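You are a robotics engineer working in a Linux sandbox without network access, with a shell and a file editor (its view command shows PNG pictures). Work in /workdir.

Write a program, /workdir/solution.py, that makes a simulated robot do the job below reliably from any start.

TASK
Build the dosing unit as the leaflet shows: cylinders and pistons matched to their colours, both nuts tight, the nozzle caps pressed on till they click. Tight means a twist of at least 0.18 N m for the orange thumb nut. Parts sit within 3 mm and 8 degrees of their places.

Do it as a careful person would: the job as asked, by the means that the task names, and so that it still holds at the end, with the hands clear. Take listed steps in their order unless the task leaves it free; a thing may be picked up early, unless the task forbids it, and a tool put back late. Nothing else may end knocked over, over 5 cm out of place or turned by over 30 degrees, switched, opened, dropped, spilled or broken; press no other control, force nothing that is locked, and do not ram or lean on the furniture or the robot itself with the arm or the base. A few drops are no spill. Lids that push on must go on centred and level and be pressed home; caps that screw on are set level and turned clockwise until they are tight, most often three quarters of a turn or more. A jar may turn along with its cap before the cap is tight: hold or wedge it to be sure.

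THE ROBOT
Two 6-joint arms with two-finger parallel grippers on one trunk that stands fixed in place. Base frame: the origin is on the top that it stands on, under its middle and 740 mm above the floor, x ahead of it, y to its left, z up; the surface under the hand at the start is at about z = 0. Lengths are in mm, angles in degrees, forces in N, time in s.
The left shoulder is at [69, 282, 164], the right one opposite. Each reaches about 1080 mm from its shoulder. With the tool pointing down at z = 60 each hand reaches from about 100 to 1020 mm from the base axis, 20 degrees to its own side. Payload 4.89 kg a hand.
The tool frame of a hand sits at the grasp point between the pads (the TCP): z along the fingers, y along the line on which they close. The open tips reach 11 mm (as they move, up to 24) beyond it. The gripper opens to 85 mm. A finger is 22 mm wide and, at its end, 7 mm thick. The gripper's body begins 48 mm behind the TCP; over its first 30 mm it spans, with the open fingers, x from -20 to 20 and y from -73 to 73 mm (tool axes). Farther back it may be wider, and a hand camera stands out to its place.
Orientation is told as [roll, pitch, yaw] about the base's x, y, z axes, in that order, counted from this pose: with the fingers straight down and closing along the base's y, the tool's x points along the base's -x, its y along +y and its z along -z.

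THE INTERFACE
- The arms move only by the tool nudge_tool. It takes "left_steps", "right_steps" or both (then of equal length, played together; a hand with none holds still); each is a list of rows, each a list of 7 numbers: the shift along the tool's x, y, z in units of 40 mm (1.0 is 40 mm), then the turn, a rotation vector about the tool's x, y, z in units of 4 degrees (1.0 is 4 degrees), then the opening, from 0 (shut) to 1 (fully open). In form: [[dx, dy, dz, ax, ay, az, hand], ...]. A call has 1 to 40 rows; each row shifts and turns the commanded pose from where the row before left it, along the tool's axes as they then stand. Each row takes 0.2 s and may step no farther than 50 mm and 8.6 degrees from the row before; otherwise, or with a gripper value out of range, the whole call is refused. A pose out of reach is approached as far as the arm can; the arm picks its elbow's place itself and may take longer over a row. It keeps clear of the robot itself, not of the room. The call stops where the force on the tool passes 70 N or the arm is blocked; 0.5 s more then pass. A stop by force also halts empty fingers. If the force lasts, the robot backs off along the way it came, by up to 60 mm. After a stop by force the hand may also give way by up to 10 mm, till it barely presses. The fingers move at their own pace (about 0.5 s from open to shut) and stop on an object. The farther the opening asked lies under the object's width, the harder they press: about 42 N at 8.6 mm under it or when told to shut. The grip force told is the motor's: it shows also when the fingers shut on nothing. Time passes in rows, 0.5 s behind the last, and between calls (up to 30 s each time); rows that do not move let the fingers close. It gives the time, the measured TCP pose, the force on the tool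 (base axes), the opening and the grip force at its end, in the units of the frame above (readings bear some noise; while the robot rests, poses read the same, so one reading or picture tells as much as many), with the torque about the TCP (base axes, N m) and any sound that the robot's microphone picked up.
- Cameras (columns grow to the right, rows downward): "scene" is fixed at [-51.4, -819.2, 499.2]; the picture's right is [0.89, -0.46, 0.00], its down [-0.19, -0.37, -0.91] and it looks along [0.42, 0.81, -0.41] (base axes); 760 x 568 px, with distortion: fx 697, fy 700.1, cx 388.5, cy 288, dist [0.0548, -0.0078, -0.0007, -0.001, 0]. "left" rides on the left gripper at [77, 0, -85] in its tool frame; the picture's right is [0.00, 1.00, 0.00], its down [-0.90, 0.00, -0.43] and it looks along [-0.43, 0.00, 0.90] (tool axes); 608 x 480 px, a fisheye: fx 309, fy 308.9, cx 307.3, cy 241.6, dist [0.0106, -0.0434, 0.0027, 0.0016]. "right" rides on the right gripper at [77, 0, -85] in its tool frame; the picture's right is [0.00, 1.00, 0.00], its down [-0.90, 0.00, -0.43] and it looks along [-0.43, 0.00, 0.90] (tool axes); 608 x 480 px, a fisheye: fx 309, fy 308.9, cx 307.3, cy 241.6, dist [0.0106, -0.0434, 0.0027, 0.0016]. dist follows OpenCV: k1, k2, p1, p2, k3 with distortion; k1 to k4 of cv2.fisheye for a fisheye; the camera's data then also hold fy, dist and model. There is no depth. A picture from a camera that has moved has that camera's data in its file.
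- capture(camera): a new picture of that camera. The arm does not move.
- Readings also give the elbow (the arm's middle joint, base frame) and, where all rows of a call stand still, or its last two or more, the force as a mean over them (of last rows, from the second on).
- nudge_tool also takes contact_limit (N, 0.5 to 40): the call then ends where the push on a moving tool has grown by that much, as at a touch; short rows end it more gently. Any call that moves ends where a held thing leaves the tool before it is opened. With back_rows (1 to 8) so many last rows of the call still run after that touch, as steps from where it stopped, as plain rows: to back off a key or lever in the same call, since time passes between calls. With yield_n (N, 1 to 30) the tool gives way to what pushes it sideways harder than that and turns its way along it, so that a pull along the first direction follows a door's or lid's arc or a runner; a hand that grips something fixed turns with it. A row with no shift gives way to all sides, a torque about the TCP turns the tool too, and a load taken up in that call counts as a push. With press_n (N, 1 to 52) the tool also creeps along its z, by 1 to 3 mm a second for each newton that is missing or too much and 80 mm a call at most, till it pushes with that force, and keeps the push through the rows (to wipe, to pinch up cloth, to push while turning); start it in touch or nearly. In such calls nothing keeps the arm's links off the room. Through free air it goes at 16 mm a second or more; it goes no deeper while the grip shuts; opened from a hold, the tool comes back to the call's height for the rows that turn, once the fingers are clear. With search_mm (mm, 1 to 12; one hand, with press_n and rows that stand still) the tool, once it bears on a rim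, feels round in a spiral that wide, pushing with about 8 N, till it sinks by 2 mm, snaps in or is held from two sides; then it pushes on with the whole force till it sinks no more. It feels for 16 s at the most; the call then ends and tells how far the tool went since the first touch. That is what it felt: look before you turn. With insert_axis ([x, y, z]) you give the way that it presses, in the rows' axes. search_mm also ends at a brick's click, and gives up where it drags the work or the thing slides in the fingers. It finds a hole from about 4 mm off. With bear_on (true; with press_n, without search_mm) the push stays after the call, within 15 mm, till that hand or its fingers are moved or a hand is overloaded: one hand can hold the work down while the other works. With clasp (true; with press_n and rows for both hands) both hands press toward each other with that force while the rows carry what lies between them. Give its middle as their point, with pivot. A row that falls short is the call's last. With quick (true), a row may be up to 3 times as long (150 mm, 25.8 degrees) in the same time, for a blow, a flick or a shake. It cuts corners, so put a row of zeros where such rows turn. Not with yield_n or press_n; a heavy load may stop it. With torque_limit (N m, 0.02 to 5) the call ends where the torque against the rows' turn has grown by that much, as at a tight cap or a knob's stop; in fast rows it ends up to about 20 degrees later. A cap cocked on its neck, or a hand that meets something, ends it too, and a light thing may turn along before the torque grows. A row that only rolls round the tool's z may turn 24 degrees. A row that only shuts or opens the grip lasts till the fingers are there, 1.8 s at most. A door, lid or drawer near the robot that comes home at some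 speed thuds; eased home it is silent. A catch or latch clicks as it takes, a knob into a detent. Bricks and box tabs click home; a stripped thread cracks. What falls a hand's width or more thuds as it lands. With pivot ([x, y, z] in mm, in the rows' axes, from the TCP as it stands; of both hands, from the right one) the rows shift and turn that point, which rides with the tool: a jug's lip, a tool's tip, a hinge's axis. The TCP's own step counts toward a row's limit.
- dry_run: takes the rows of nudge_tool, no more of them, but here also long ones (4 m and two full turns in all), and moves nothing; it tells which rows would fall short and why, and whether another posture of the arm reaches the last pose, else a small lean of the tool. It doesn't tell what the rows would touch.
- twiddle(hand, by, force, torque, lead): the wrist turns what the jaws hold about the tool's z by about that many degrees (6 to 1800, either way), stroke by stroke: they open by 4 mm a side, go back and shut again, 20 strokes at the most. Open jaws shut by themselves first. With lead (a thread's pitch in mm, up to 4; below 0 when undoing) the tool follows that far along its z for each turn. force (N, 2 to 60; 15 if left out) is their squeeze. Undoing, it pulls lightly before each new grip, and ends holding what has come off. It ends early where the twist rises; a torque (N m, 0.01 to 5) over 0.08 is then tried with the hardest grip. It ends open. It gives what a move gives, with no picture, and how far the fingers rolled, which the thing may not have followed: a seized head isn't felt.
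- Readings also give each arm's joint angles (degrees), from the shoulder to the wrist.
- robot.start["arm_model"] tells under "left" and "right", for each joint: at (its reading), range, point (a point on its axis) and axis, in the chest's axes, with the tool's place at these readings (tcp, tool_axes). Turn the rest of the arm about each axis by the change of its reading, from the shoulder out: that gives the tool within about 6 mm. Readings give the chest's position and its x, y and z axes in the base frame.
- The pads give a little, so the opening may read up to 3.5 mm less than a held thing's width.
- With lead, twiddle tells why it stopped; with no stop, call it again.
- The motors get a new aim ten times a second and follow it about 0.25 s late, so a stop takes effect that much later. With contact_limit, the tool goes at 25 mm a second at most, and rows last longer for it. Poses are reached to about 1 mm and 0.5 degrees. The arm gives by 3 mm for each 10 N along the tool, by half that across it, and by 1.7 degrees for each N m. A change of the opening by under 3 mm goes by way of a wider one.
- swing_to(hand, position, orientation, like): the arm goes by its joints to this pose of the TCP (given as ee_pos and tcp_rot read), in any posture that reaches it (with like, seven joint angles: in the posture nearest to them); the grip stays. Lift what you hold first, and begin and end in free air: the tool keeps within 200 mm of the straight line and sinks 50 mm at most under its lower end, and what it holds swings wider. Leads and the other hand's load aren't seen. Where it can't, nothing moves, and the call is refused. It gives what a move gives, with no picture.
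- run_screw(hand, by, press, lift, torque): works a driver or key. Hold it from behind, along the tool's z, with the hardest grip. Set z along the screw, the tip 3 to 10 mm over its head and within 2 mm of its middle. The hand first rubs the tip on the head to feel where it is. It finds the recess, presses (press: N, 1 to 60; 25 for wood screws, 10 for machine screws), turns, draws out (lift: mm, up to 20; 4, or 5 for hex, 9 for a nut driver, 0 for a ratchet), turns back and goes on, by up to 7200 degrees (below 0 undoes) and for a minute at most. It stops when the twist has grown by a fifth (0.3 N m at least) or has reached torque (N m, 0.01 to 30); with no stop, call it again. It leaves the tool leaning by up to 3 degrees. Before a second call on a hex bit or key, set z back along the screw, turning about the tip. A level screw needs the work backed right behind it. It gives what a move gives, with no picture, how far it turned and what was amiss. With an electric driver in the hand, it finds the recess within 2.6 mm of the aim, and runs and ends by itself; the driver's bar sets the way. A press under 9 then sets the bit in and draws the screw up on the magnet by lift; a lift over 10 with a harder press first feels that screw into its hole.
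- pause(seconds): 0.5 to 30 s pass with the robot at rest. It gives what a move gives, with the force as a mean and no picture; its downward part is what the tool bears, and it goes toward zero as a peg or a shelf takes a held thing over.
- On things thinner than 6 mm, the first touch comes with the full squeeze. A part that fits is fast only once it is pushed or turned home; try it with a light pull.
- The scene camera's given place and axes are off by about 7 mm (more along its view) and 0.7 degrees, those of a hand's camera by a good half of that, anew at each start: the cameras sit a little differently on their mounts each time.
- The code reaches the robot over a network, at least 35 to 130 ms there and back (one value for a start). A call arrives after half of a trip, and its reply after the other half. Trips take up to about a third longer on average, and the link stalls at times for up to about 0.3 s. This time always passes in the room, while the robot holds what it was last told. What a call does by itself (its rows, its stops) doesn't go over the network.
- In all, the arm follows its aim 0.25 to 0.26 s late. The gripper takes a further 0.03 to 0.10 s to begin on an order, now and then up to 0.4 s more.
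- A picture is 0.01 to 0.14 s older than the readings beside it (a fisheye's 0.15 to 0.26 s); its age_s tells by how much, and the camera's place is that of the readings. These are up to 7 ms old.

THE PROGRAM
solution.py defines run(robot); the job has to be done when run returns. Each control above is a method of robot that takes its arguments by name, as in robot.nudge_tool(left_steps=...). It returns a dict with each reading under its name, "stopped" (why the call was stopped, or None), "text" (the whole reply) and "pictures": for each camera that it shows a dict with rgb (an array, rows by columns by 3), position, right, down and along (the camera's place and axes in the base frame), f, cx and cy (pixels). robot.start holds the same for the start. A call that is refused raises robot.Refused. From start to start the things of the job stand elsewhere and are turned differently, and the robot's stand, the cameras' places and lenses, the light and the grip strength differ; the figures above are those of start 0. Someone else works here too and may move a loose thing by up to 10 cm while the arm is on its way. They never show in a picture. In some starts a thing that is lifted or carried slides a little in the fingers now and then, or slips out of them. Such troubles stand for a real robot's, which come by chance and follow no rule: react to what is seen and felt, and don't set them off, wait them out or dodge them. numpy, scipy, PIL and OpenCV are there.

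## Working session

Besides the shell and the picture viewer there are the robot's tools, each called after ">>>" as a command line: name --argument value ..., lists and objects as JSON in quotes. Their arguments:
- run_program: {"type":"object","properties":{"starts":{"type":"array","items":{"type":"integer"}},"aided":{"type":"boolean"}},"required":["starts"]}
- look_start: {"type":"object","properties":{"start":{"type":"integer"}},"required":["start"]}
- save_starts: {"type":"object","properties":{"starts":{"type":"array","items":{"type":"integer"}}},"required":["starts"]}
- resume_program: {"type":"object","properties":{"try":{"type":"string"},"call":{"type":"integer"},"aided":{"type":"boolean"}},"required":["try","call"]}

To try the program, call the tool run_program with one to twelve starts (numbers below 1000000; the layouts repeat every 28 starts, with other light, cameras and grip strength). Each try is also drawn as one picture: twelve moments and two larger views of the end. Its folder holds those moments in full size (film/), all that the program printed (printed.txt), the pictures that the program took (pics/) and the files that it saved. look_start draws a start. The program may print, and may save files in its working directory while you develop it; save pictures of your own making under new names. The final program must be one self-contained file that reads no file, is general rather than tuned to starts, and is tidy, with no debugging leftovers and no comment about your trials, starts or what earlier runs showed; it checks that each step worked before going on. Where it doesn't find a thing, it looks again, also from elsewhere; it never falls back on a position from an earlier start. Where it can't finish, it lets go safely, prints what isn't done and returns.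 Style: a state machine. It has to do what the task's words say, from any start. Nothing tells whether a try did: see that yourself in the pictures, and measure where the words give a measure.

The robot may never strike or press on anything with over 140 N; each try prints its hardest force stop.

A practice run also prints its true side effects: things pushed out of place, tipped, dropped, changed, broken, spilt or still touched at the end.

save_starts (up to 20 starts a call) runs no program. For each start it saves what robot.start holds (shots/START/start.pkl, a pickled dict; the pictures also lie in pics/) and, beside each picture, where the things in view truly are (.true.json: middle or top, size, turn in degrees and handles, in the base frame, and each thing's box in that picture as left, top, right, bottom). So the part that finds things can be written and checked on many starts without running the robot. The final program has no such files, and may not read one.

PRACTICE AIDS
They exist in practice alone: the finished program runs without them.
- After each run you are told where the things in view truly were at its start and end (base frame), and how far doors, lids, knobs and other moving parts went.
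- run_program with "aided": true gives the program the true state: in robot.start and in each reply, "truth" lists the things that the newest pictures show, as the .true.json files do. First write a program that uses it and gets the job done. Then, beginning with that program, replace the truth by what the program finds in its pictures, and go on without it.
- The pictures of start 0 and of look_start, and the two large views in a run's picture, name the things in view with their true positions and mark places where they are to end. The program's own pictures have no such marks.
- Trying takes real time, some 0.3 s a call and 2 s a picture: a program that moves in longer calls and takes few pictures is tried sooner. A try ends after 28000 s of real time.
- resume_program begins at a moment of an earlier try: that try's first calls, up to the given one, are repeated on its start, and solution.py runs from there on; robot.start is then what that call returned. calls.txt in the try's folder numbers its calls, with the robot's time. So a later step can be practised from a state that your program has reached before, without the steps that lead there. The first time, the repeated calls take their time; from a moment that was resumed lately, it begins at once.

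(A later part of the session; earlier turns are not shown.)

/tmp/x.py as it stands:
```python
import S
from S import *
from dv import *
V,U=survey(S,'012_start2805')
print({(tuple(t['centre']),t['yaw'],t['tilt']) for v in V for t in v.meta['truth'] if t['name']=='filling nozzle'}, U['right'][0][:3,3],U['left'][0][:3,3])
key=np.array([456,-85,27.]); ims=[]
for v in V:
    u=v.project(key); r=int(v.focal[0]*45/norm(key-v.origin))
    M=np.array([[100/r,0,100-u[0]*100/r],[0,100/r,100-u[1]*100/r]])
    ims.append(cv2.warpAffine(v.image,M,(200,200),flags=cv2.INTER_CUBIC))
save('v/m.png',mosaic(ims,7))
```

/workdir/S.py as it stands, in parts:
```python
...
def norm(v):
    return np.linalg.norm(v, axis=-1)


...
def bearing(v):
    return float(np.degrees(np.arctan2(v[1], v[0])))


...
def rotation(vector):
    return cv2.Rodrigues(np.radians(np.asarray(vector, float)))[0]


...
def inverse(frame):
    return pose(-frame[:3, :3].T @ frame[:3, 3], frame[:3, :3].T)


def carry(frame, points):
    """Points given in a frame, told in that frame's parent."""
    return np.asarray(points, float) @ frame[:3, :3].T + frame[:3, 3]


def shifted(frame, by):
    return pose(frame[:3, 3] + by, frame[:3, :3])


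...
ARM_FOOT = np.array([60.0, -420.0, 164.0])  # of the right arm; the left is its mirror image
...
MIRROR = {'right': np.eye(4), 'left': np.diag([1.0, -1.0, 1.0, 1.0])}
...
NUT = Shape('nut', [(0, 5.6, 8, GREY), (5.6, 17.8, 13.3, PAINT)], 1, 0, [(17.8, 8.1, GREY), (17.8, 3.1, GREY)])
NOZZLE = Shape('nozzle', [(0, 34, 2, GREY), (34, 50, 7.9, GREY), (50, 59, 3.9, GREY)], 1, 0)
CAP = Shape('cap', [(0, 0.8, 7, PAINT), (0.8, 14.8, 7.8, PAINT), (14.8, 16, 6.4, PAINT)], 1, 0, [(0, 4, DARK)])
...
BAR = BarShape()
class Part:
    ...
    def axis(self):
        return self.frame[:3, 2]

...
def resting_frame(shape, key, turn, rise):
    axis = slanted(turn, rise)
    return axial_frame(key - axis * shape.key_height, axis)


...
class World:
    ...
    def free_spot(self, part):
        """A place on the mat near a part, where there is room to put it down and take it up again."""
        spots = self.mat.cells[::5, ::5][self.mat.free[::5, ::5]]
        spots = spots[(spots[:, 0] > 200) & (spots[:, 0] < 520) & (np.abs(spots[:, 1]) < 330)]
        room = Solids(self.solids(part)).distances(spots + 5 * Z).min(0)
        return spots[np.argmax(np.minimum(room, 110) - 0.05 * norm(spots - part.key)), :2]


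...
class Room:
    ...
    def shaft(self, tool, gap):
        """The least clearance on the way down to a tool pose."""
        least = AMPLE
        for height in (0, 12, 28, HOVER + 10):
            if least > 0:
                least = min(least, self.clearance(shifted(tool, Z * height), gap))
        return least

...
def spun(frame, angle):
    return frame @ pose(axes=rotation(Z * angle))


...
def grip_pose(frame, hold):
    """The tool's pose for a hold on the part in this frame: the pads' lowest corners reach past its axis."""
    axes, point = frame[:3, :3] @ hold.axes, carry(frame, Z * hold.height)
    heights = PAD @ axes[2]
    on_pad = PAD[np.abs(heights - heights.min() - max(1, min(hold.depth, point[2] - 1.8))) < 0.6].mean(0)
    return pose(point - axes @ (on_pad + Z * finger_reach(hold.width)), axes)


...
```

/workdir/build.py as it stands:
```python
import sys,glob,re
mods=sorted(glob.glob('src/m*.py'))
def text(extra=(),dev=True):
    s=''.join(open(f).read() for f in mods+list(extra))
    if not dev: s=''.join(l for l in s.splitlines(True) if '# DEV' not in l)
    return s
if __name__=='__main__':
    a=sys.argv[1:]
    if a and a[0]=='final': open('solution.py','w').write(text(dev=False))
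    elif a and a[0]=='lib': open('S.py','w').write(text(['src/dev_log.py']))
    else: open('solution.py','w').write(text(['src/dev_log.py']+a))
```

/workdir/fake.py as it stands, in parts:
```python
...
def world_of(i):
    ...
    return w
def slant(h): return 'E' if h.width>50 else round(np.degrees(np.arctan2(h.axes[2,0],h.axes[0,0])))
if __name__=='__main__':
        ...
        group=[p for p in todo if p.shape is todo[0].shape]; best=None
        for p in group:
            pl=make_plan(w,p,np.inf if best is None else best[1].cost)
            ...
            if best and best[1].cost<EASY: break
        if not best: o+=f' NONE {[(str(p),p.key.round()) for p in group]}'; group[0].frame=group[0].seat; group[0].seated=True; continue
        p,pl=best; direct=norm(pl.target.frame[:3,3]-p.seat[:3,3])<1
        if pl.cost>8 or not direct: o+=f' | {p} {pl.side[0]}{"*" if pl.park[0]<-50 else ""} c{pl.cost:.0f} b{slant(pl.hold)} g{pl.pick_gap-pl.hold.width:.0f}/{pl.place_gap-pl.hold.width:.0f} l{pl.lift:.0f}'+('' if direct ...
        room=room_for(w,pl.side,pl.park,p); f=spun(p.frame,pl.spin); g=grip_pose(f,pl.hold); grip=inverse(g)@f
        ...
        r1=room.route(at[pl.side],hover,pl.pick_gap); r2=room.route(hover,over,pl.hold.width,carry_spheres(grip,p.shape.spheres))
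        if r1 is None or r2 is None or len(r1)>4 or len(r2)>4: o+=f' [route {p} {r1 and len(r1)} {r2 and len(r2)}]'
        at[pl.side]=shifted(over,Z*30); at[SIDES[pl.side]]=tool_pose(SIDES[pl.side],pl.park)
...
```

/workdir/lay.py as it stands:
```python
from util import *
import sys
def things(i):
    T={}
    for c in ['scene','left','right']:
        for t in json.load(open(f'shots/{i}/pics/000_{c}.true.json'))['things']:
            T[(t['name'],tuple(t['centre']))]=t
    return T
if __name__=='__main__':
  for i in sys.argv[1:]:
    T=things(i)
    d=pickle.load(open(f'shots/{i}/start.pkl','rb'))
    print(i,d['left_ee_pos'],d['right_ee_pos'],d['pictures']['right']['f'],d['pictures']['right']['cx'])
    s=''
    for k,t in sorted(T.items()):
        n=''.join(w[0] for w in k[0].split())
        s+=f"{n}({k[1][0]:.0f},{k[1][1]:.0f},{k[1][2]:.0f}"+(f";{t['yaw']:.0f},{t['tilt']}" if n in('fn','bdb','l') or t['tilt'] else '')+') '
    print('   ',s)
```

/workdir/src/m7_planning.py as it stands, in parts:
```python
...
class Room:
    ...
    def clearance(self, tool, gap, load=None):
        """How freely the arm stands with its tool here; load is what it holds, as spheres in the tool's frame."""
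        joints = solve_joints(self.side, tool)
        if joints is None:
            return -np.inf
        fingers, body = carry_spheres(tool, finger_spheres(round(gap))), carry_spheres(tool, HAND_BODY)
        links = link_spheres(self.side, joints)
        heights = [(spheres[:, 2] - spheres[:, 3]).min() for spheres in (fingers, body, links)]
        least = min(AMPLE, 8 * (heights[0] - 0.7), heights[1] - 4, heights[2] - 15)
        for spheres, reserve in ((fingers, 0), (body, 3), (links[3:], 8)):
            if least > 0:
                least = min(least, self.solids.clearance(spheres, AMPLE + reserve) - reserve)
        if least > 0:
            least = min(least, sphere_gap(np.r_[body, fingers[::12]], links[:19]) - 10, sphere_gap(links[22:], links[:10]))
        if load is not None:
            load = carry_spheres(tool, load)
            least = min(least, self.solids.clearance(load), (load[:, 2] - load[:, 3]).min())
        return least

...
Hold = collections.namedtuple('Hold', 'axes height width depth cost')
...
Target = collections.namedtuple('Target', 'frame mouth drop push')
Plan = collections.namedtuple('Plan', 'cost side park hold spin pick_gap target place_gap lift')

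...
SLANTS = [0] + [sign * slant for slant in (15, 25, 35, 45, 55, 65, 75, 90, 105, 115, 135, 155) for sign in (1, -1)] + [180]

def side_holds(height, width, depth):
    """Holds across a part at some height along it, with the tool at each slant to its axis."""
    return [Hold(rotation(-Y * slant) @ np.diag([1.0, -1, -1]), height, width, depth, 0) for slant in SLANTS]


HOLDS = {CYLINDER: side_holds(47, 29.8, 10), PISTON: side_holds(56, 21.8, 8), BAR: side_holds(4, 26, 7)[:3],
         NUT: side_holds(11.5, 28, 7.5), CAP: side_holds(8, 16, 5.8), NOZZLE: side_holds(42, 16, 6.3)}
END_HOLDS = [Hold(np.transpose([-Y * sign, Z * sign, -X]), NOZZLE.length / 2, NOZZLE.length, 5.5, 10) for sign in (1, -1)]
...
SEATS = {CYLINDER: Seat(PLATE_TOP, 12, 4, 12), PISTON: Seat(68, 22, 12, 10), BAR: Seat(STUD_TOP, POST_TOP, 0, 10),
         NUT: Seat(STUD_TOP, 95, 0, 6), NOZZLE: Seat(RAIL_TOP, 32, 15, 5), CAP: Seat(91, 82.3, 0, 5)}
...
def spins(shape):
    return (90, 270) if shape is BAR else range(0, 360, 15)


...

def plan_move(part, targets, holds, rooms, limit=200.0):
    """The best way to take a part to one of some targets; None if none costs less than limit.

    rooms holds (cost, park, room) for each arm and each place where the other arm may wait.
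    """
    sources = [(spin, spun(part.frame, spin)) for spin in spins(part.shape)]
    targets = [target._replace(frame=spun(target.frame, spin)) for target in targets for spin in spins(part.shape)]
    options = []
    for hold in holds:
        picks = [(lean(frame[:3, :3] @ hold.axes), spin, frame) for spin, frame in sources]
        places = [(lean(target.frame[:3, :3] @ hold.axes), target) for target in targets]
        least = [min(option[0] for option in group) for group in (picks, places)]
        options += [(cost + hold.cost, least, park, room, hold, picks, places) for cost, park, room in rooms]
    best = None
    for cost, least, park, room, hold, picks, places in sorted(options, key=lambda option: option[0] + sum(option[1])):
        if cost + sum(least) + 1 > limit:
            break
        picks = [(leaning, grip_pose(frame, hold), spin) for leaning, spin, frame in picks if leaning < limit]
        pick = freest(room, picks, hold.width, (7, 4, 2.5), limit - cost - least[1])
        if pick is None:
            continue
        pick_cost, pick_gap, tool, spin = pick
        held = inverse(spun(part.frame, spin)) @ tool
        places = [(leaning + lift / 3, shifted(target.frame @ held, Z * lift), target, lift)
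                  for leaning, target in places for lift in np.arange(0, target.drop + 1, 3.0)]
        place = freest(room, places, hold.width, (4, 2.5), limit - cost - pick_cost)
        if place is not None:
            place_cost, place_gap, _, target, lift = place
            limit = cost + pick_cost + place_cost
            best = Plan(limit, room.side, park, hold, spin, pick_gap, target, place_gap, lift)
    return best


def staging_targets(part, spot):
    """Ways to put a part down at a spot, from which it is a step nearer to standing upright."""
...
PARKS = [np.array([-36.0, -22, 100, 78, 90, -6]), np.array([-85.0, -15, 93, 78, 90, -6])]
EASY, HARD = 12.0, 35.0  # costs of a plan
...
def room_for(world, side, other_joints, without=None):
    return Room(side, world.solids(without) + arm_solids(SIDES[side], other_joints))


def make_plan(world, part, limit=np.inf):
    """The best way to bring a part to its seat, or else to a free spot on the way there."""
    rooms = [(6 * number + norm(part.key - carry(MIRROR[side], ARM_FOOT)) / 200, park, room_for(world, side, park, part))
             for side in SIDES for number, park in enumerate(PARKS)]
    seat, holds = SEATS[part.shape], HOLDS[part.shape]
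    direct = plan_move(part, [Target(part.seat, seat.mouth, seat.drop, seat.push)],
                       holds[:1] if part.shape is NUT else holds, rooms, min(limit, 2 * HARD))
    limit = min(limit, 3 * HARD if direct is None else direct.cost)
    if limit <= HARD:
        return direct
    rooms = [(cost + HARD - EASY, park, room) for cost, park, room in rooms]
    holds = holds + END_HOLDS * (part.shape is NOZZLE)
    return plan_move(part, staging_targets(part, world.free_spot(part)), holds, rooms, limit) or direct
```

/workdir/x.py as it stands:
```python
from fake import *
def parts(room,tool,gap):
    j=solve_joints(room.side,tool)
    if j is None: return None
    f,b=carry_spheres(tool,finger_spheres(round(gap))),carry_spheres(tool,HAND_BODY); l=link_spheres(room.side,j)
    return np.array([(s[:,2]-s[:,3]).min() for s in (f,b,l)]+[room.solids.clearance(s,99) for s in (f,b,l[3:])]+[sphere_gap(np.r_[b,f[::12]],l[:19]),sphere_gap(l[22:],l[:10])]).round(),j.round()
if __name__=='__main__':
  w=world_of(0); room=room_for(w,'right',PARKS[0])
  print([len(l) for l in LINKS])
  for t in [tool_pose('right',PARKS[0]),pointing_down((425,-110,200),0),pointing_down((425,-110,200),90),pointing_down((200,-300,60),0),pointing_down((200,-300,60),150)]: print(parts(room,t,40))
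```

```bash
cd /workdir && python3 - <<'E'
p='src/m7_planning.py'; s=open(p).read()
s=s.replace("(links[3:], 8)","(links[6:], 8)")
a=s.index('def make_plan')
s=s[:a]+'''def make_plan(world, parts):
    """Of some parts, the one that is best brought to its seat next, and how; else one to put down elsewhere first."""
    def rooms(part):
        return [(6 * number + norm(part.key - carry(MIRROR[side], ARM_FOOT)) / 200, park, room_for(world, side, park, part))
                for side in SIDES for number, park in enumerate(PARKS)]

    best = None
    for part in parts:
        seat, holds = SEATS[part.shape], HOLDS[part.shape]
        if best is None or best.cost > EASY:
            best = plan_move(part, [Target(part.seat, seat.mouth, seat.drop, seat.push)],
                             holds[:1] if part.shape is NUT else holds, rooms(part), best.cost - 2 if best else 2 * HARD) or best
    for part in parts:
        if best is None or best.cost > HARD:
            staging = plan_move(part, staging_targets(part, world.free_spot(part)),
                                HOLDS[part.shape] + END_HOLDS * (part.shape is NOZZLE), rooms(part),
                                best.cost - HARD if best else 3 * HARD)
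            if staging:
                return staging
    return best
'''
s=s.replace("'cost side park hold","'cost part side park hold").replace("Plan(limit, room.side","Plan(limit, part, room.side")
open(p,'w').write(s)
s=open('fake.py').read()
a=s.index("        for p in group:"); b=s.index("        if not best")
s=s[:a]+"        best=make_plan(w,group)\n"+s[b:]
s=s.replace("p,pl=best;","p,pl=best.part,best;").replace("if pl.cost>8 or","if pl.cost>(30 if p.shape is NOZZLE else 12) or")
open('fake.py','w').write(s)
E
python3 build.py lib; (python3 fake.py $(seq 0 13) > /tmp/a 2>&1 & python3 fake.py $(seq 14 27) > /tmp/b 2>&1; wait); cat /tmp/a /tmp/b | cut -c1-420
```

```text
0:  | nozzle l c4 b105 g14/8 l0 STAGE [463.  57.   8.] | nozzle l c3 b90 g14/8 l0 STAGE [435. 140.   8.] | nozzle l c3 b90 g14/8 l0 STAGE [435. 140.   8.] | nozzle l c3 b90 g14/8 l0 STAGE [435. 140.   8.] | nozzle l c3 b90 g14/8 l0 STAGE [435. 140.   8.] | nozzle l c3 b90 g14/8 l0 STAGE [435. 140.   8.] | nozzle l c3 b90 g14/8 l0 STAGE [435. 140.   8.] | nozzle l c3 b90 g14/8 l0 STAGE [435. 140.   8.] | nozzle l c3 b
1:  NONE [('bar', array([275., -13.,  16.]))] | nut l c7 b15 g14/8 l0 STAGE [598. 192.  12.] [route nut 5 2] | nozzle r c38 b-45 g5/8 l15 | nozzle r c14 bE g14/8 l0 STAGE [488. -76.   8.]   8s
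2:  | nozzle r c3 b-90 g14/8 l0 STAGE [ 457. -281.    8.] | nozzle r c2 b-90 g14/8 l0 STAGE [ 510. -310.    8.] | nozzle r c2 b-90 g14/8 l0 STAGE [ 510. -310.    8.] | nozzle r c2 b-90 g14/8 l0 STAGE [ 510. -310.    8.] | nozzle r c2 b-90 g14/8 l0 STAGE [ 510. -310.    8.] | nozzle r c2 b-90 g14/8 l0 STAGE [ 510. -310.    8.] | nozzle r c2 b-90 g14/8 l0 STAGE [ 510. -310.    8.] | nozzle r c2 b-90 g14/8 l0 STAGE [ 51
3:  | nozzle r c3 b90 g14/8 l0 STAGE [ 493. -325.    8.] | nozzle l c3 b90 g14/8 l0 STAGE [435.  95.   8.] | nozzle l c3 b90 g14/8 l0 STAGE [435.  95.   8.] | nozzle l c3 b90 g14/8 l0 STAGE [435.  95.   8.] | nozzle l c3 b90 g14/8 l0 STAGE [435.  95.   8.] | nozzle l c3 b90 g14/8 l0 STAGE [435.  95.   8.] | nozzle l c3 b90 g14/8 l0 STAGE [435.  95.   8.] | nozzle l c3 b90 g14/8 l0 STAGE [435.  95.   8.] | nozzle l c3
4:  | nozzle r c4 b-90 g14/8 l0 STAGE [ 158. -178.    8.] | nozzle l c4 b-75 g14/8 l0 STAGE [330. 290.   8.] | nozzle l c3 b-75 g14/8 l0 STAGE [330. 290.   8.] | nozzle l c3 b-75 g14/8 l0 STAGE [330. 290.   8.] | nozzle l c3 b-75 g14/8 l0 STAGE [330. 290.   8.] | nozzle l c3 b-75 g14/8 l0 STAGE [330. 290.   8.] | nozzle l c3 b-75 g14/8 l0 STAGE [330. 290.   8.] | nozzle l c3 b-75 g14/8 l0 STAGE [330. 290.   8.] | noz
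5:  NONE [('nozzle', array([456., -83.,  39.])), ('nozzle', array([ 469., -317.,    8.]))] NONE [('nozzle', array([ 469., -317.,    8.]))] | cap r c4 b15 g14/8 l0 STAGE [ 161. -189.    8.] | cap r c4 b15 g14/8 l0 STAGE [ 210. -190.    8.] | cap r c4 b15 g14/8 l0 STAGE [ 210. -190.    8.] | cap r c4 b15 g14/8 l0 STAGE [ 210. -190.    8.] | cap r c4 b15 g14/8 l0 STAGE [ 210. -190.    8.] | cap r c4 b15 g14/8 l0 STAGE [
6:  [route yellow piston 2 5] [route red piston 2 5] | nozzle r c5 b105 g14/8 l0 STAGE [ 235. -270.    8.] | nozzle r c5 b105 g14/8 l0 STAGE [ 210. -265.    8.] | nozzle r c5 b105 g14/8 l0 STAGE [ 210. -265.    8.] | nozzle r c5 b105 g14/8 l0 STAGE [ 210. -265.    8.] | nozzle r c5 b105 g14/8 l0 STAGE [ 210. -265.    8.] | nozzle r c5 b105 g14/8 l0 STAGE [ 210. -265.    8.] | nozzle r c5 b105 g14/8 l0 STAGE [ 210. -2
7:  [route red cylinder 5 5] [route nut 5 4] | nozzle r c31 b-65 g14/8 l12 | nozzle r c4 b105 g14/8 l0 STAGE [ 214. -213.    8.] [route nozzle 4 5] | nozzle l c4 b105 g14/8 l0 STAGE [210. 185.   8.] | nozzle l c4 b105 g14/8 l0 STAGE [210. 185.   8.] | nozzle l c4 b105 g14/8 l0 STAGE [210. 185.   8.] | nozzle l c4 b105 g14/8 l0 STAGE [210. 185.   8.] | nozzle l c4 b105 g14/8 l0 STAGE [210. 185.   8.] | nozzle l c4 b10
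8:  | nut l c5 b15 g14/8 l0 STAGE [260. 273.  12.] | nut l c5 b15 g14/8 l0 STAGE [255. 290.  12.] | nut l c5 b15 g14/8 l0 STAGE [255. 290.  12.] | nut l c5 b15 g14/8 l0 STAGE [255. 290.  12.] | nut l c5 b15 g14/8 l0 STAGE [255. 290.  12.] | nut l c5 b15 g14/8 l0 STAGE [255. 290.  12.] | nut l c5 b15 g14/8 l0 STAGE [255. 290.  12.] | nut l c5 b15 g14/8 l0 STAGE [255. 290.  12.] | nut l c5 b15 g14/8 l0 STAGE [255. 290.
9:  [route yellow cylinder 2 5] [route red piston 2 5] | nozzle l c3 b90 g14/8 l0 STAGE [443.  68.   8.] | nozzle l c2 b90 g14/8 l0 STAGE [375. 200.   8.] | nozzle l c2 b90 g14/8 l0 STAGE [375. 200.   8.] | nozzle l c2 b90 g14/8 l0 STAGE [375. 200.   8.] | nozzle l c2 b90 g14/8 l0 STAGE [375. 200.   8.] | nozzle l c2 b90 g14/8 l0 STAGE [375. 200.   8.] | nozzle l c2 b90 g14/8 l0 STAGE [375. 200.   8.] | nozzle l c2 b
10:  [route nut 5 5] | nut r c18 b25 g8/8 l0 STAGE [503. -31.  12.] [route nut 5 2] | nozzle r c6 b105 g14/8 l0 STAGE [ 306. -226.    8.] | nozzle r c6 b105 g14/8 l0 STAGE [ 210. -310.    8.] | nozzle r c6 b105 g14/8 l0 STAGE [ 210. -310.    8.] | nozzle r c6 b105 g14/8 l0 STAGE [ 210. -310.    8.] | nozzle r c6 b105 g14/8 l0 STAGE [ 210. -310.    8.] | nozzle r c6 b105 g14/8 l0 STAGE [ 210. -310.    8.] | nozzle r c
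11:  [route yellow piston 2 5] | nozzle r c15 bE g14/8 l0 STAGE [ 339. -248.    8.] | nozzle r c12 b105 g14/8 l0 STAGE [ 222. -241.    8.] [route nozzle 2 5] NONE [('nozzle', array([377., -19.,   8.]))] NONE [('cap', array([ 397., -120.,    8.]))]   15s
12:  [route yellow cylinder 2 5] [route red piston 2 5] [route nozzle None 2] | nozzle r c23 bE g14/8 l0 STAGE [ 477. -290.    8.] NONE [('nozzle', array([ 290., -379.,    8.]))] | cap r c4 b15 g14/8 l0 STAGE [136. -93.   8.] | cap r c5 b15 g14/8 l0 STAGE [ 210. -250.    8.] | cap r c5 b15 g14/8 l0 STAGE [ 210. -265.    8.] | cap r c5 b15 g14/8 l0 STAGE [ 210. -265.    8.] | cap r c5 b15 g14/8 l0 STAGE [ 210. -265.  
13:  | green piston r c9 b-115 g14/8 l0 STAGE [  72. -297.   12.] | green piston l c15 b-55 g14/8 l9 NONE [('bar', array([254.,   5.,  16.]))] | nozzle r c13 bE g14/8 l0 STAGE [ 451. -385.    8.]   7s
14:  NONE [('nut', array([489.,  57.,  12.]))] | nozzle r c4 b-90 g14/8 l0 STAGE [ 202. -101.    8.] | nozzle r c3 b-90 g14/8 l0 STAGE [ 210. -115.    8.] | nozzle r c3 b-90 g14/8 l0 STAGE [ 210. -115.    8.] | nozzle r c3 b-90 g14/8 l0 STAGE [ 210. -115.    8.] | nozzle r c3 b-90 g14/8 l0 STAGE [ 210. -115.    8.] | nozzle r c3 b-90 g14/8 l0 STAGE [ 210. -115.    8.] | nozzle r c3 b-90 g14/8 l0 STAGE [ 210. -115.   
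15:  | nut r c16 b-25 g14/8 l0 STAGE [273. -86.  12.] [route nut 4 5] | nozzle r c4 b105 g14/8 l0 STAGE [ 166. -188.    8.] | nozzle l c4 b105 g14/8 l0 STAGE [330. 245.   8.] | nozzle l c3 b105 g14/8 l0 STAGE [330. 245.   8.] | nozzle l c3 b105 g14/8 l0 STAGE [330. 245.   8.] | nozzle l c3 b105 g14/8 l0 STAGE [330. 245.   8.] | nozzle l c3 b105 g14/8 l0 STAGE [330. 245.   8.] | nozzle l c3 b105 g14/8 l0 STAGE [330. 2
16:  [route nozzle None None] | nozzle r c7 b-105 g14/8 l0 STAGE [ 576. -326.    8.] | nozzle r c6 b105 g14/8 l0 STAGE [ 210. -295.    8.] | nozzle r c6 b105 g14/8 l0 STAGE [ 210. -295.    8.] | nozzle r c6 b105 g14/8 l0 STAGE [ 210. -295.    8.] | nozzle r c6 b105 g14/8 l0 STAGE [ 210. -295.    8.] | nozzle r c6 b105 g14/8 l0 STAGE [ 210. -295.    8.] | nozzle r c6 b105 g14/8 l0 STAGE [ 210. -295.    8.] | nozzle r 
17:  | nut r c9 b15 g14/8 l0 STAGE [445. -63.  12.] [route nozzle 4 5] | nozzle r c14 b135 g14/8 l0 STAGE [ 221. -363.    8.] | nozzle l c3 b90 g14/8 l0 STAGE [285. 140.   8.] | nozzle l c3 b90 g14/8 l0 STAGE [285. 140.   8.] | nozzle l c3 b90 g14/8 l0 STAGE [285. 140.   8.] | nozzle l c3 b90 g14/8 l0 STAGE [285. 140.   8.] | nozzle l c3 b90 g14/8 l0 STAGE [285. 140.   8.] | nozzle l c3 b90 g14/8 l0 STAGE [285. 140. 
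18:  NONE [('nut', array([500., -34.,  12.]))] | nozzle r c5 b105 g14/8 l0 STAGE [ 477. -201.    8.] | nozzle l c3 b90 g14/8 l0 STAGE [435. 200.   8.] | nozzle l c2 b90 g14/8 l0 STAGE [435. 200.   8.] | nozzle l c2 b90 g14/8 l0 STAGE [435. 200.   8.] | nozzle l c2 b90 g14/8 l0 STAGE [435. 200.   8.] | nozzle l c2 b90 g14/8 l0 STAGE [435. 200.   8.] | nozzle l c2 b90 g14/8 l0 STAGE [435. 200.   8.] | nozzle l c2 b90 g
19:  | nozzle r c10 b-65 g14/8 l0 STAGE [ 448. -367.    8.] | nozzle l c3 b90 g14/8 l0 STAGE [375.  95.   8.] | nozzle l c3 b90 g14/8 l0 STAGE [375.  95.   8.] | nozzle l c3 b90 g14/8 l0 STAGE [375.  95.   8.] | nozzle l c3 b90 g14/8 l0 STAGE [375.  95.   8.] | nozzle l c3 b90 g14/8 l0 STAGE [375.  95.   8.] | nozzle l c3 b90 g14/8 l0 STAGE [375.  95.   8.] | nozzle l c3 b90 g14/8 l0 STAGE [375.  95.   8.] | nozzle l
20:  [route red piston 2 5] | nozzle r c4 b90 g14/8 l0 STAGE [ 246. -234.    8.] | nozzle l c4 b105 g14/8 l0 STAGE [345. 290.   8.] | nozzle l c3 b105 g14/8 l0 STAGE [345. 290.   8.] | nozzle l c3 b105 g14/8 l0 STAGE [345. 290.   8.] | nozzle l c3 b105 g14/8 l0 STAGE [345. 290.   8.] | nozzle l c3 b105 g14/8 l0 STAGE [345. 290.   8.] | nozzle l c3 b105 g14/8 l0 STAGE [345. 290.   8.] | nozzle l c3 b105 g14/8 l0 STAGE
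21:  NONE [('nozzle', array([ 495., -374.,    8.])), ('nozzle', array([ 521., -109.,    8.]))] NONE [('nozzle', array([ 521., -109.,    8.]))] | cap r c5 b15 g14/8 l0 STAGE [ 225. -108.    8.] | cap r c6 b15 g14/8 l0 STAGE [ 210. -280.    8.] | cap r c6 b15 g14/8 l0 STAGE [ 210. -280.    8.] | cap r c6 b15 g14/8 l0 STAGE [ 210. -280.    8.] | cap r c6 b15 g14/8 l0 STAGE [ 210. -280.    8.] | cap r c6 b15 g14/8 l0 STA
22:  | nozzle r c2 b90 g14/8 l0 STAGE [156. -52.   8.] | nozzle r c3 b90 g14/8 l0 STAGE [210. 140.   8.] | nozzle r c3 b90 g14/8 l0 STAGE [210. 140.   8.] | nozzle r c3 b90 g14/8 l0 STAGE [210. 140.   8.] | nozzle r c3 b90 g14/8 l0 STAGE [210. 140.   8.] | nozzle r c3 b90 g14/8 l0 STAGE [210. 140.   8.] | nozzle r c3 b90 g14/8 l0 STAGE [210. 140.   8.] | nozzle r c3 b90 g14/8 l0 STAGE [210. 140.   8.] | nozzle r c3 b
23:  NONE [('bar', array([292., -13.,  16.]))] | nozzle r c17 bE g14/8 l0 STAGE [ 303. -290.    8.] NONE [('nozzle', array([ 407., -161.,    8.]))]   4s
24:  | nozzle l c3 b-90 g14/8 l0 STAGE [387. 130.   8.] | nozzle l c3 b-90 g14/8 l0 STAGE [360. 185.   8.] | nozzle l c3 b-90 g14/8 l0 STAGE [360. 185.   8.] | nozzle l c3 b-90 g14/8 l0 STAGE [360. 185.   8.] | nozzle l c3 b-90 g14/8 l0 STAGE [360. 185.   8.] | nozzle l c3 b-90 g14/8 l0 STAGE [360. 185.   8.] | nozzle l c3 b-90 g14/8 l0 STAGE [360. 185.   8.] | nozzle l c3 b-90 g14/8 l0 STAGE [360. 185.   8.] | nozzl
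25:  | nozzle r c4 b-90 g14/8 l0 STAGE [305. -81.   8.] | nozzle r c3 b-75 g14/8 l0 STAGE [ 210. -145.    8.] | nozzle r c3 b-75 g14/8 l0 STAGE [ 210. -145.    8.] | nozzle r c3 b-75 g14/8 l0 STAGE [ 210. -145.    8.] | nozzle r c3 b-75 g14/8 l0 STAGE [ 210. -145.    8.] | nozzle r c3 b-75 g14/8 l0 STAGE [ 210. -145.    8.] | nozzle r c3 b-75 g14/8 l0 STAGE [ 210. -145.    8.] | nozzle r c3 b-75 g14/8 l0 STAGE [ 210.
26:  | nozzle r c5 b105 g14/8 l0 STAGE [ 378. -244.    8.] | nozzle r c3 b105 g14/8 l0 STAGE [ 210. -160.    8.] | nozzle r c3 b105 g14/8 l0 STAGE [ 210. -160.    8.] | nozzle r c3 b105 g14/8 l0 STAGE [ 210. -160.    8.] | nozzle r c3 b105 g14/8 l0 STAGE [ 210. -160.    8.] | nozzle r c3 b105 g14/8 l0 STAGE [ 210. -160.    8.] | nozzle r c3 b105 g14/8 l0 STAGE [ 210. -160.    8.] | nozzle r c3 b105 g14/8 l0 STAGE [ 2
27:  [route nut 4 5] NONE [('nozzle', array([ 192., -423.,    8.]))] | cap l c4 b15 g14/8 l0 STAGE [117.  32.   8.] | cap l c3 b15 g14/8 l0 STAGE [210. 155.   8.] | cap l c3 b15 g14/8 l0 STAGE [210. 155.   8.] | cap l c3 b15 g14/8 l0 STAGE [210. 155.   8.] | cap l c3 b15 g14/8 l0 STAGE [210. 155.   8.] | cap l c3 b15 g14/8 l0 STAGE [210. 155.   8.] | cap l c3 b15 g14/8 l0 STAGE [210. 155.   8.] | cap l c3 b15 g14/8 l
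```

```bash
cd /workdir && cat > y.py <<'E'
from fake import *
from x import parts
w=world_of(0)
N=[p for p in w.parts if p.shape is NOZZLE]; p=N[2]; f0=p.frame.copy()
for q in w.parts:
    if q.shape is not CAP and q is not p: q.frame=q.seat
for side in SIDES:
  room=room_for(w,side,PARKS[0],p)
  for h in HOLDS[NOZZLE]:
    b=slant(h)
    if b not in (-65,-55,-45,-35,45,55,65): continue
    fr=min((spun(f0,s) for s in (90,270)),key=lambda f:(f[:3,:3]@h.axes)[2,2]); held=inverse(fr)@grip_pose(fr,h)
    o=[]
    for s in range(0,360,30):
        c=[room.shaft(shifted(spun(p.seat,s)@held,Z*l),24) for l in (0,6,15)]
        if max(c)>0: o.append(f"{bearing(-(spun(p.seat,s)@held)[:3,2]):.0f}:"+'/'.join('%.0f'%max(x,-9) for x in c))
    print(side,b,*o)
s=[s for s in range(0,360,15) if abs(abs(bearing(-(spun(p.seat,s)@held)[:3,2]))-180)<1]
h=[h for h in HOLDS[NOZZLE] if slant(h)==-45][0]; fr=min((spun(f0,s) for s in (90,270)),key=lambda f:(f[:3,:3]@h.axes)[2,2]); held=inverse(fr)@grip_pose(fr,h)
for s in (-60,-30,0,30,60): print(s,parts(room,shifted(spun(p.seat,s)@held,Z*15),24))
E
python3 y.py
```

```text
left -35 0:-3/1/7 30:-6/-0/9 90:2/2/9 120:-6/-0/9 150:-6/-0/9 180:-3/1/9 -150:-6/-0/1 -120:-6/-0/9 -90:-0/2/6 -30:-6/-0/9
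left 45 180:-4/-1/8 -120:-5/-1/2 -90:-1/1/4 -60:-8/-3/3 -30:-9/-3/5 30:-9/-3/5 60:-8/-3/6 90:2/2/9 150:-7/-1/8
left -45 30:-9/-3/5 90:-2/2/9 120:-5/-1/8 150:-7/-1/8 180:-4/-1/8 -120:-5/-1/2 -90:-1/1/4 -30:-9/-3/5
left 55 -180:-6/-1/1 -90:-1/1/3 90:-1/-3/5 150:-7/-1/8
left -55 120:-7/-7/2 150:-7/-1/8 180:-6/-1/1 -90:-1/1/3
left 65
left -65
right -35 0:-3/1/7 90:2/2/9 120:-6/-0/9 150:-6/-0/9 180:-3/1/9 -120:-9/-9/4 -90:-0/2/6 -60:-6/-0/9 -30:-6/-0/9
right 45 180:-4/-1/8 -90:-1/1/4 -60:-8/-3/3 -30:-9/-3/5 30:-9/-3/5 60:-8/-3/6 90:2/2/9 120:-5/-1/8 150:-7/-1/8
right -45 90:-2/2/9 120:-5/-1/8 150:-7/-1/8 180:-4/-1/8 -90:-1/1/4 -60:-8/-3/3 -30:-9/-3/5
right 55 -180:-6/-1/8 -90:-1/1/3 90:-1/-3/5 120:-7/-7/2 150:-7/-1/8
right -55 120:-7/-7/2 150:-7/-1/8 180:-6/-1/8 -90:-1/1/3
right 65 -180:-6/0/9 -90:-0/1/3 150:-6/0/9
right -65 150:-6/0/9 180:-6/0/9
-60 (array([ 74.,  82.,  96.,   3.,  15.,  19., 185., 165.]), array([  -6.,    1.,  132.,  103.,   55., -136.]))
-30 (array([ 74.,  82.,  96.,   5.,  11.,  20., 195., 224.]), array([   3.,   12.,  117.,   89.,   67., -155.]))
0 (array([ 74.,  82.,  96.,  -1.,  18.,  20., 197., 251.]), array([  14.,   19.,  106.,   81.,   80., -170.]))
30 None
60 (array([ 74.,  82.,  96.,   6., -14.,  21., 183., 257.]), array([ 34.,  22., 102.,  83., 108., 161.]))
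```

```bash
cd /workdir && cat > y.py <<'E'
from fake import *
from x import parts
w=world_of(0)
N=[p for p in w.parts if p.shape is NOZZLE]; p=N[2]
for q in w.parts:
    if q is not p: q.frame=q.seat if q.shape is not CAP else None
seat=SEATS[NOZZLE]
for spot in [(435,140),(210,-265),(230,100),(500,-300)]:
  o=[]
  for turn in range(0,360,45):
    p.frame=resting_frame(NOZZLE,np.r_[spot,7.9],turn,0)
    pl=plan_move(p,[Target(p.seat,seat.mouth,seat.drop,seat.push)],HOLDS[NOZZLE],[(0,PARKS[0],room_for(w,s,PARKS[0],p)) for s in SIDES])
    o.append(f'{turn}:'+(f'{pl.side[0]}{slant(pl.hold)} c{pl.cost:.0f}' if pl else '-'))
  print(spot,*o,sep='  ')
h=[h for h in HOLDS[NOZZLE] if slant(h)==-45][0]; room=room_for(w,'left',PARKS[0],p)
for turn in range(0,360,45):
    f0=resting_frame(NOZZLE,np.r_[435,140,7.9],turn,0); fr=min((spun(f0,s) for s in (90,270)),key=lambda f:(f[:3,:3]@h.axes)[2,2]); print(turn,parts(room,grip_pose(fr,h),30))
E
python3 y.py
```

```text
(435, 140)  0:l-55 c16  45:l-45 c15  90:r-45 c16  135:r45 c16  180:r45 c16  225:l-45 c16  270:l-55 c16  315:l-45 c15
(210, -265)  0:r-45 c16  45:r-45 c16  90:r-45 c16  135:r-35 c18  180:-  225:-  270:-  315:r65 c22
(230, 100)  0:l-45 c15  45:l-45 c16  90:l65 c20  135:-  180:l45 c17  225:l-45 c15  270:l-45 c15  315:l-45 c15
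(500, -300)  0:-  45:-  90:l55 c16  135:-  180:-  225:l65 c21  270:-  315:r-65 c28
0 (array([  3.,  44.,  96.,  57.,  -6.,  -9., 198., 262.]), array([14., 33., 96., 86., 80., 10.]))
45 (array([  3.,  44.,  96.,  50.,  80.,  21., 189., 225.]), array([  2.,  24., 116., 105.,  59.,  37.]))
90 (array([  3.,  44.,  96.,  83.,  99.,   4., 151., 114.]), array([ -5.,  16., 142., 153.,  45.,  83.]))
135 (array([ 3., 44., 73., 88., 99., 22., 61., 48.]), array([  4.,  31., 155., 223.,  62., 149.]))
180 (array([  3.,  44.,  68.,  68.,  99.,  23.,  78., 105.]), array([  32.,   32.,  146.,  218.,  112., -156.]))
225 (array([  3.,  44.,  96.,  42.,  41.,  21., 161., 183.]), array([ 42.,  26., 128., 157., 135., -94.]))
270 (array([  3.,  44.,  96.,  58., -13.,  22., 161., 252.]), array([ 38.,  31., 105., 104., 124., -42.]))
315 (array([  3.,  44.,  96.,  42.,  24.,  20., 158., 267.]), array([ 27.,  36.,  92.,  84., 103., -13.]))
```

```bash
cd /workdir && cat > y.py <<'E'
from fake import *
from x import parts
w=world_of(0)
N=[p for p in w.parts if p.shape is NOZZLE]; p=N[0]; f0=p.frame.copy()
for q in w.parts:
    if q is not p: q.frame=q.seat if q.shape is not CAP else None
for side in SIDES:
  room=room_for(w,side,PARKS[0],p)
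  for h in HOLDS[NOZZLE]:
    b=slant(h)
    if b not in (-65,-55,-45,-35,-25,45,55,65): continue
    fr=min((spun(f0,s) for s in (90,270)),key=lambda f:(f[:3,:3]@h.axes)[2,2]); held=inverse(fr)@grip_pose(fr,h)
    o=[]
    for s in range(0,360,15):
        c=[room.shaft(shifted(spun(p.seat,s)@held,Z*l),24) for l in (6,15)]
        if max(c)>0: o.append(f"{bearing(-(spun(p.seat,s)@held)[:3,2]):.0f}:"+'/'.join('%.0f'%max(x,-9) for x in c))
    print(side,b,*o)
h=[h for h in HOLDS[NOZZLE] if slant(h)==55][0]; fr=min((spun(f0,s) for s in (90,270)),key=lambda f:(f[:3,:3]@h.axes)[2,2]); held=inverse(fr)@grip_pose(fr,h)
for s in range(0,360,30): t=shifted(spun(p.seat,s)@held,Z*15); print(s,round(bearing(-t[:3,2])),parts(room,t,24))
E
python3 y.py
```

```text
left -25 0:1/9 15:-0/9 30:-0/9 45:-0/9 60:-0/9 75:-0/9 90:2/9 105:-0/9 120:-0/9 135:-0/9 150:-0/9 165:-0/9 180:1/9 -165:-0/9 -150:-0/9 -135:-0/9 -120:-0/9 -105:-0/9 -90:2/9 -75:-0/9 -60:-0/9 -30:-0/9 -15:-0/9
left -35 -0:1/9 15:-0/9 30:-0/9 75:-0/9 90:2/9 105:-0/9 120:-0/9 135:-0/9 150:-0/9 165:-0/9 180:1/9 -165:-0/9 -150:-0/9 -135:-0/9 -120:-0/9 -105:-0/9 -90:2/9 -75:-0/9 -30:-0/9 -15:-0/9
left 45 -180:-1/8 -165:-1/8 -120:-1/1 -105:-1/8 -90:2/9 -75:-1/7 -30:-3/5 -15:-2/6 -0:-1/7 15:-2/6 30:-3/5 75:-1/7 90:2/9 105:-1/8 120:-1/8 150:-1/8 165:-1/8
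left -45 -0:-1/7 15:-2/6 30:-3/5 75:-1/7 90:2/9 105:-1/8 120:-1/8 135:-1/8 150:-1/8 165:-1/8 180:-1/8 -165:-1/8 -120:-1/1 -105:-1/8 -90:2/9 -75:-1/7 -30:-3/5 -15:-2/6
left 55 -180:-1/8 -165:-1/1 -105:-6/2 -90:-0/8 -0:-6/0 90:-0/8 105:-6/2 120:-7/2 150:-1/8 165:-1/2
left -55 -0:-6/0 75:-6/2 90:-0/8 105:-6/2 120:-7/2 135:-4/3 150:-1/8 165:-1/2 180:-1/8 -165:-1/1 -105:-6/2 -90:-0/8 -75:-6/2
left 65
left -65
right -25 0:1/9 15:-0/9 45:-0/9 60:-0/9 75:-0/9 90:2/9 105:-0/9 120:-0/9 135:-0/9 150:-0/9 165:-0/9 180:1/9 -165:-0/9 -150:-0/9 -135:-0/9 -120:-0/9 -105:-0/9 -90:2/9 -75:-0/9 -60:-0/9 -45:-0/9 -30:-0/9 -15:-0/9
right -35 -0:1/9 75:-0/9 90:2/9 105:-0/9 120:-0/9 135:-0/9 150:-0/9 165:-0/9 180:1/9 -165:-0/9 -150:-0/9 -135:-0/9 -120:-0/9 -105:-0/9 -90:2/9 -75:-0/9 -30:-0/9 -15:-0/9
right 45 -180:-1/8 -165:-1/8 -105:-1/8 -90:2/9 -75:-1/7 -30:-3/5 -15:-2/6 -0:-1/7 15:-2/6 30:-3/5 75:-1/7 90:2/9 105:-1/8 120:-1/8 135:-1/8 150:-1/8 165:-1/8
right -45 -0:-1/7 75:-1/7 90:2/9 105:-1/8 120:-1/8 135:-1/8 150:-1/8 165:-1/8 180:-1/8 -165:-1/8 -105:-1/8 -90:2/9 -75:-1/7 -30:-3/5 -15:-2/6
right 55 -180:-1/8 -165:-1/8 -90:-0/8 -0:-6/0 90:-0/8 105:-6/2 120:-7/2 135:-4/3 150:-1/8 165:-1/8
right -55 -0:-6/0 75:-6/2 90:-0/8 105:-6/2 120:-7/2 135:-4/3 150:-1/8 165:-1/8 180:-1/8 -165:-1/8 -90:-0/8 -75:-6/2
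right 65 -180:0/9 -165:0/9 150:0/9 165:0/9
right -65 150:0/9 165:0/9 180:0/9 -165:0/9
0 -180 (array([74., 96., 96.,  8., 73., 21., 89., 82.]), array([  51.,   23.,  150.,  214.,  130., -145.]))
30 -150 None
60 -120 None
90 -90 (array([ 74.,  96.,  96.,   8.,  24.,  19., 163.,  62.]), array([ -8.,  -3., 151., 137.,  36.,  76.]))
120 -60 (array([ 74.,  96.,  96.,  -0., -17.,  19., 190., 176.]), array([ -2.,   8., 130., 101.,  46.,  43.]))
150 -30 (array([ 74.,  96.,  96.,  -2.,  10.,  20., 195., 242.]), array([  8.,  20., 111.,  82.,  60.,  24.]))
180 0 (array([ 74.,  96.,  96.,   0.,  18.,  22., 185., 265.]), array([18., 29., 96., 71., 75., 11.]))
210 30 (array([ 74.,  96.,  96.,  -2.,  10.,  23., 144., 273.]), array([29., 33., 88., 66., 91., -1.]))
240 60 (array([ 74.,  96.,  96.,  -0., -17.,  23., 122., 273.]), array([ 39.,  33.,  88.,  68., 107., -13.]))
270 90 (array([ 74.,  96.,  96.,   8.,  24.,  22., 125., 262.]), array([ 48.,  29.,  97.,  79., 123., -27.]))
300 120 (array([ 74.,  96.,  96.,   2.,  32.,  21., 149., 231.]), array([ 55.,  21., 114., 104., 138., -51.]))
330 150 (array([ 74.,  96.,  96.,   8.,  51.,  20., 164., 154.]), array([ 57.,  17., 134., 155., 145., -94.]))
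```

```bash
cd /workdir && cat > y.py <<'E'
from fake import *
from x import parts
w=world_of(0)
for n in range(13):
    todo=[p for p in w.parts if not p.seated]; group=[p for p in todo if p.shape is todo[0].shape]
    pl=make_plan(w,group); p=pl.part
    if p.shape is NOZZLE: print(p.key,p.axis,p.seat[:3,3],pl.side,pl.cost,slant(pl.hold),pl.target.frame[:3,3],pl.target.frame[:3,2])
    p.frame=pl.target.frame; p.seated=norm(p.frame[:3,3]-p.seat[:3,3])<1
seat=SEATS[NOZZLE]
for s in SIDES:
    pl=plan_move(p,[Target(p.seat,seat.mouth,seat.drop,seat.push)],HOLDS[NOZZLE],[(0,PARKS[0],room_for(w,s,PARKS[0],p))]); print(s,pl and (pl.cost,slant(pl.hold)))
    room=room_for(w,s,PARKS[0],p)
    for h in HOLDS[NOZZLE]:
      if abs(slant(h))==45:
        fr=min((spun(p.frame,s) for s in (90,270,0,180)),key=lambda f:(f[:3,:3]@h.axes)[2,2]); print(slant(h),parts(room,grip_pose(fr,h),30))
E
python3 y.py
```

```text
[463.38  57.4    7.9 ] [-0.53 -0.85  0.  ] [ 357. -110.   32.] left 4.435847916624897 105 [477.  140.    7.9] [-1.  0.  0.]
[435.  140.    7.9] [-1.  0.  0.] [ 357. -110.   32.] left 2.6680906386021066 90 [477.  140.    7.9] [-1.  0.  0.]
[435.  140.    7.9] [-1.  0.  0.] [ 357. -110.   32.] left 2.6680906386021066 90 [477.  140.    7.9] [-1.  0.  0.]
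[435.  140.    7.9] [-1.  0.  0.] [ 357. -110.   32.] left 2.6680906386021066 90 [477.  140.    7.9] [-1.  0.  0.]
left None
45 (array([  3.,  11.,  68.,  68.,  85.,  23.,  78., 105.]), array([ 32.,  32., 146., 218., 112.,  24.]))
-45 (array([  3.,  44.,  68.,  68.,  99.,  23.,  78., 105.]), array([  32.,   32.,  146.,  218.,  112., -156.]))
right None
45 (array([  3.,  11.,  89.,  68.,  70.,  25., 136., 262.]), array([ 58.,  41., 107., 176., 127.,  48.]))
-45 (array([  3.,  44.,  89.,  68.,  70.,  25., 136., 262.]), array([  58.,   41.,  107.,  176.,  127., -132.]))
```

```bash
cd /workdir && python3 - <<'E'
p='src/m7_planning.py'; s=open(p).read()
s=s.replace("return (90, 270) if shape is BAR","return (0, 180) if shape is BAR")
s=s.replace('''def side_holds(height, width, depth):
    """Holds across a part at some height along it, with the tool at each slant to its axis."""
    return [Hold(rotation(-Y * slant) @ np.diag([1.0, -1, -1]), height, width, depth, 0) for slant in SLANTS]
''','''def side_holds(height, width, depth, spin=0):
    """Holds across a part at some height along it, with the tool at each slant to its axis."""
    return [Hold(rotation(Z * spin) @ rotation(-Y * slant) @ np.diag([1.0, -1, -1]), height, width, depth, 0) for slant in SLANTS]
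''').replace("side_holds(4, 26, 7)[:3]","side_holds(4, 26, 7, 90)[:5]")
s=s.replace("heights[1] - 4, heights[2] - 15","heights[1] - 10, heights[2] - 15")
a=s.index('def make_plan')
s=s[:a]+'''def make_plan(world, parts):
    """Of some parts, the one that is best brought to its seat next, and how; else one to put down elsewhere first."""
    def rooms(part):
        return [(6 * number + norm(part.key - carry(MIRROR[side], ARM_FOOT)) / 200, park, room_for(world, side, park, part))
                for side in SIDES for number, park in enumerate(PARKS)]

    def direct(part, source, limit):
        seat, holds = SEATS[part.shape], HOLDS[part.shape]
        return plan_move(part, source, [Target(part.seat, seat.mouth, seat.drop, seat.push)],
                         holds[:1] if part.shape is NUT else holds, rooms(part), limit)

    best = None
    for part in parts:
        if best is None or best.cost > EASY:
            best = direct(part, part.frame, best.cost - 2 if best else 2 * HARD) or best
    for part in parts:
        if best is None or best.cost > HARD:
            targets = staging_targets(part, world.free_spot(part))
            targets = [target for target in targets if direct(part, target.frame, HARD - 10)] or targets * (best is None)
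            staging = plan_move(part, part.frame, targets, HOLDS[part.shape] + END_HOLDS * (part.shape is NOZZLE),
                                rooms(part), best.cost - 20 if best else 3 * HARD) if targets else None
            if staging:
                return staging
    return best
'''
s=s.replace("def plan_move(part, targets, holds, rooms, limit=200.0):","def plan_move(part, source, targets, holds, rooms, limit):")
s=s.replace('"""The best way to take a part to one of some targets;','"""The best way to take a part from a frame to one of some targets;')
s=s.replace("sources = [(spin, spun(part.frame, spin))","sources = [(spin, spun(source, spin))").replace("held = inverse(spun(part.frame, spin)) @ tool","held = inverse(spun(source, spin)) @ tool")
open(p,'w').write(s)
s=open('fake.py').read()
s=s.replace("if r1 is None or r2 is None or len(r1)>4 or len(r2)>4:","if r1 is None or r2 is None:")
s=s.replace("round(np.degrees(np.arctan2(h.axes[2,0],h.axes[0,0])))","round(np.degrees(np.arctan2(h.axes[2,0],-h.axes[2,2])))")
open('fake.py','w').write(s)
E
python3 build.py lib; (python3 fake.py $(seq 0 13) > /tmp/a 2>&1 & python3 fake.py $(seq 14 27) > /tmp/b 2>&1; wait); cat /tmp/a /tmp/b | cut -c1-250
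```

```text
0:  | nozzle l c4 b105 g14/8 l0 STAGE [463.  57.   8.] | nozzle r c5 b105 g14/8 l0 STAGE [ 503. -211.    8.] NONE [('nozzle', array([529., -24.,   8.]))]   28s
1:  NONE [('bar', array([275., -13.,  16.]))] | nut l c7 b15 g14/8 l0 STAGE [598. 192.  12.] | nozzle r c14 bE g14/8 l0 STAGE [488. -76.   8.] | nozzle r c38 b-45 g5/8 l15   31s
2:  | nozzle r c3 b-90 g14/8 l0 STAGE [ 457. -281.    8.] | nozzle r* c22 bE g14/8 l0 STAGE [  15. -123.    8.] NONE [('nozzle', array([371.,  34.,   8.]))]   22s
3:  | nozzle r c10 b-115 g14/8 l0 STAGE [ 170. -299.    8.]   6s
4:  NONE [('cap', array([ 270., -238.,    8.]))]   7s
5:  NONE [('nozzle', array([ 469., -317.,    8.]))]   9s
6:  | nozzle l* c11 b-105 g14/8 l0 STAGE [ 235. -270.    8.] NONE [('nozzle', array([ 527., -163.,    8.])), ('nozzle', array([ 336., -190.,    8.]))] NONE [('nozzle', array([ 336., -190.,    8.]))] NONE [('cap', array([ 479., -323.,    8.]))]   30s
7:  | nozzle l c31 b-65 g14/8 l12 | nozzle r c22 bE g14/8 l0 STAGE [ 318. -148.    8.]   12s
8:  | nut l c5 b15 g14/8 l0 STAGE [260. 273.  12.] | nut l c5 b15 g14/8 l0 STAGE [255. 290.  12.] | nut l c5 b15 g14/8 l0 STAGE [255. 290.  12.] | nut l c5 b15 g14/8 l0 STAGE [255. 290.  12.] | nut l c5 b15 g14/8 l0 STAGE [255. 290.  12.] | nut l c5 
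9:  | nozzle r c6 b115 g14/8 l0 STAGE [ 180. -282.    8.] | nozzle r c19 bE g14/8 l0 STAGE [ 275. -356.    8.]   15s
10:  NONE [('nozzle', array([324., -23.,   8.]))]   13s
11:  | nozzle r c15 bE g14/8 l0 STAGE [ 339. -248.    8.] | nozzle r c12 b105 g14/8 l0 STAGE [ 222. -241.    8.] NONE [('nozzle', array([377., -19.,   8.]))]   34s
12:  [route nozzle None 4] NONE [('nozzle', array([ 290., -379.,    8.])), ('nozzle', array([ 477., -290.,    8.]))] NONE [('nozzle', array([ 477., -290.,    8.]))]   15s
13:  | green piston r c9 b-115 g14/8 l0 STAGE [  72. -297.   12.] | green piston l c15 b-55 g14/8 l9 | bar r c24 b25 g5/8 l0 | nozzle r c13 bE g14/8 l0 STAGE [ 451. -385.    8.]   17s
14:  NONE [('nozzle', array([ 490., -189.,    8.]))]   10s
15:  | nozzle r c30 b-65 g14/8 l12   8s
16:  [route nozzle None None] | nozzle r c17 bE g14/8 l0 STAGE [ 576. -326.    8.] | nozzle r c13 b-90 g14/8 l0 STAGE [ 516. -110.    8.]   19s
17:  | nozzle r c14 b135 g14/8 l0 STAGE [ 221. -363.    8.]   10s
18:  | nozzle r c5 b105 g14/8 l0 STAGE [ 477. -201.    8.] NONE [('nozzle', array([ 463., -247.,    8.]))]   18s
19:  | nozzle r c13 bE g14/8 l0 STAGE [ 244. -248.    8.] NONE [('nozzle', array([ 228., -406.,    8.]))]   18s
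20:  NONE [('nozzle', array([ 334., -261.,    8.])), ('nozzle', array([ 481., -224.,    8.]))] NONE [('nozzle', array([ 481., -224.,    8.]))]   18s
21:  | nozzle r c28 b115 g5/8 l0 STAGE [ 521. -109.    8.] NONE [('nozzle', array([ 495., -374.,    8.]))]   23s
22:  | nozzle r c39 b-55 g5/8 l15 NONE [('cap', array([ 307., -392.,    8.]))]   16s
23:  NONE [('bar', array([292., -13.,  16.]))] | nozzle r c20 bE g14/8 l3 STAGE [ 303. -290.    8.] NONE [('nozzle', array([ 407., -161.,    8.]))]   9s
24:  | nozzle l c3 b-90 g14/8 l0 STAGE [387. 130.   8.] | nozzle r c23 b105 g14/5 l3 STAGE [ 480. -175.    8.]   15s
25:  | nozzle r c4 b-90 g14/8 l0 STAGE [305. -81.   8.] NONE [('nozzle', array([325.,  11.,   8.])), ('nozzle', array([358., -86.,   8.]))] NONE [('nozzle', array([358., -86.,   8.]))] NONE [('cap', array([ 325., -233.,    8.]))]   32s
26:  | nozzle r c6 b105 g14/8 l0 STAGE [ 378. -244.    8.] NONE [('nozzle', array([ 314., -126.,    8.])), ('nozzle', array([ 277., -327.,    8.]))] NONE [('nozzle', array([ 277., -327.,    8.]))]   17s
27:  NONE [('nozzle', array([ 192., -423.,    8.]))]   8s
```

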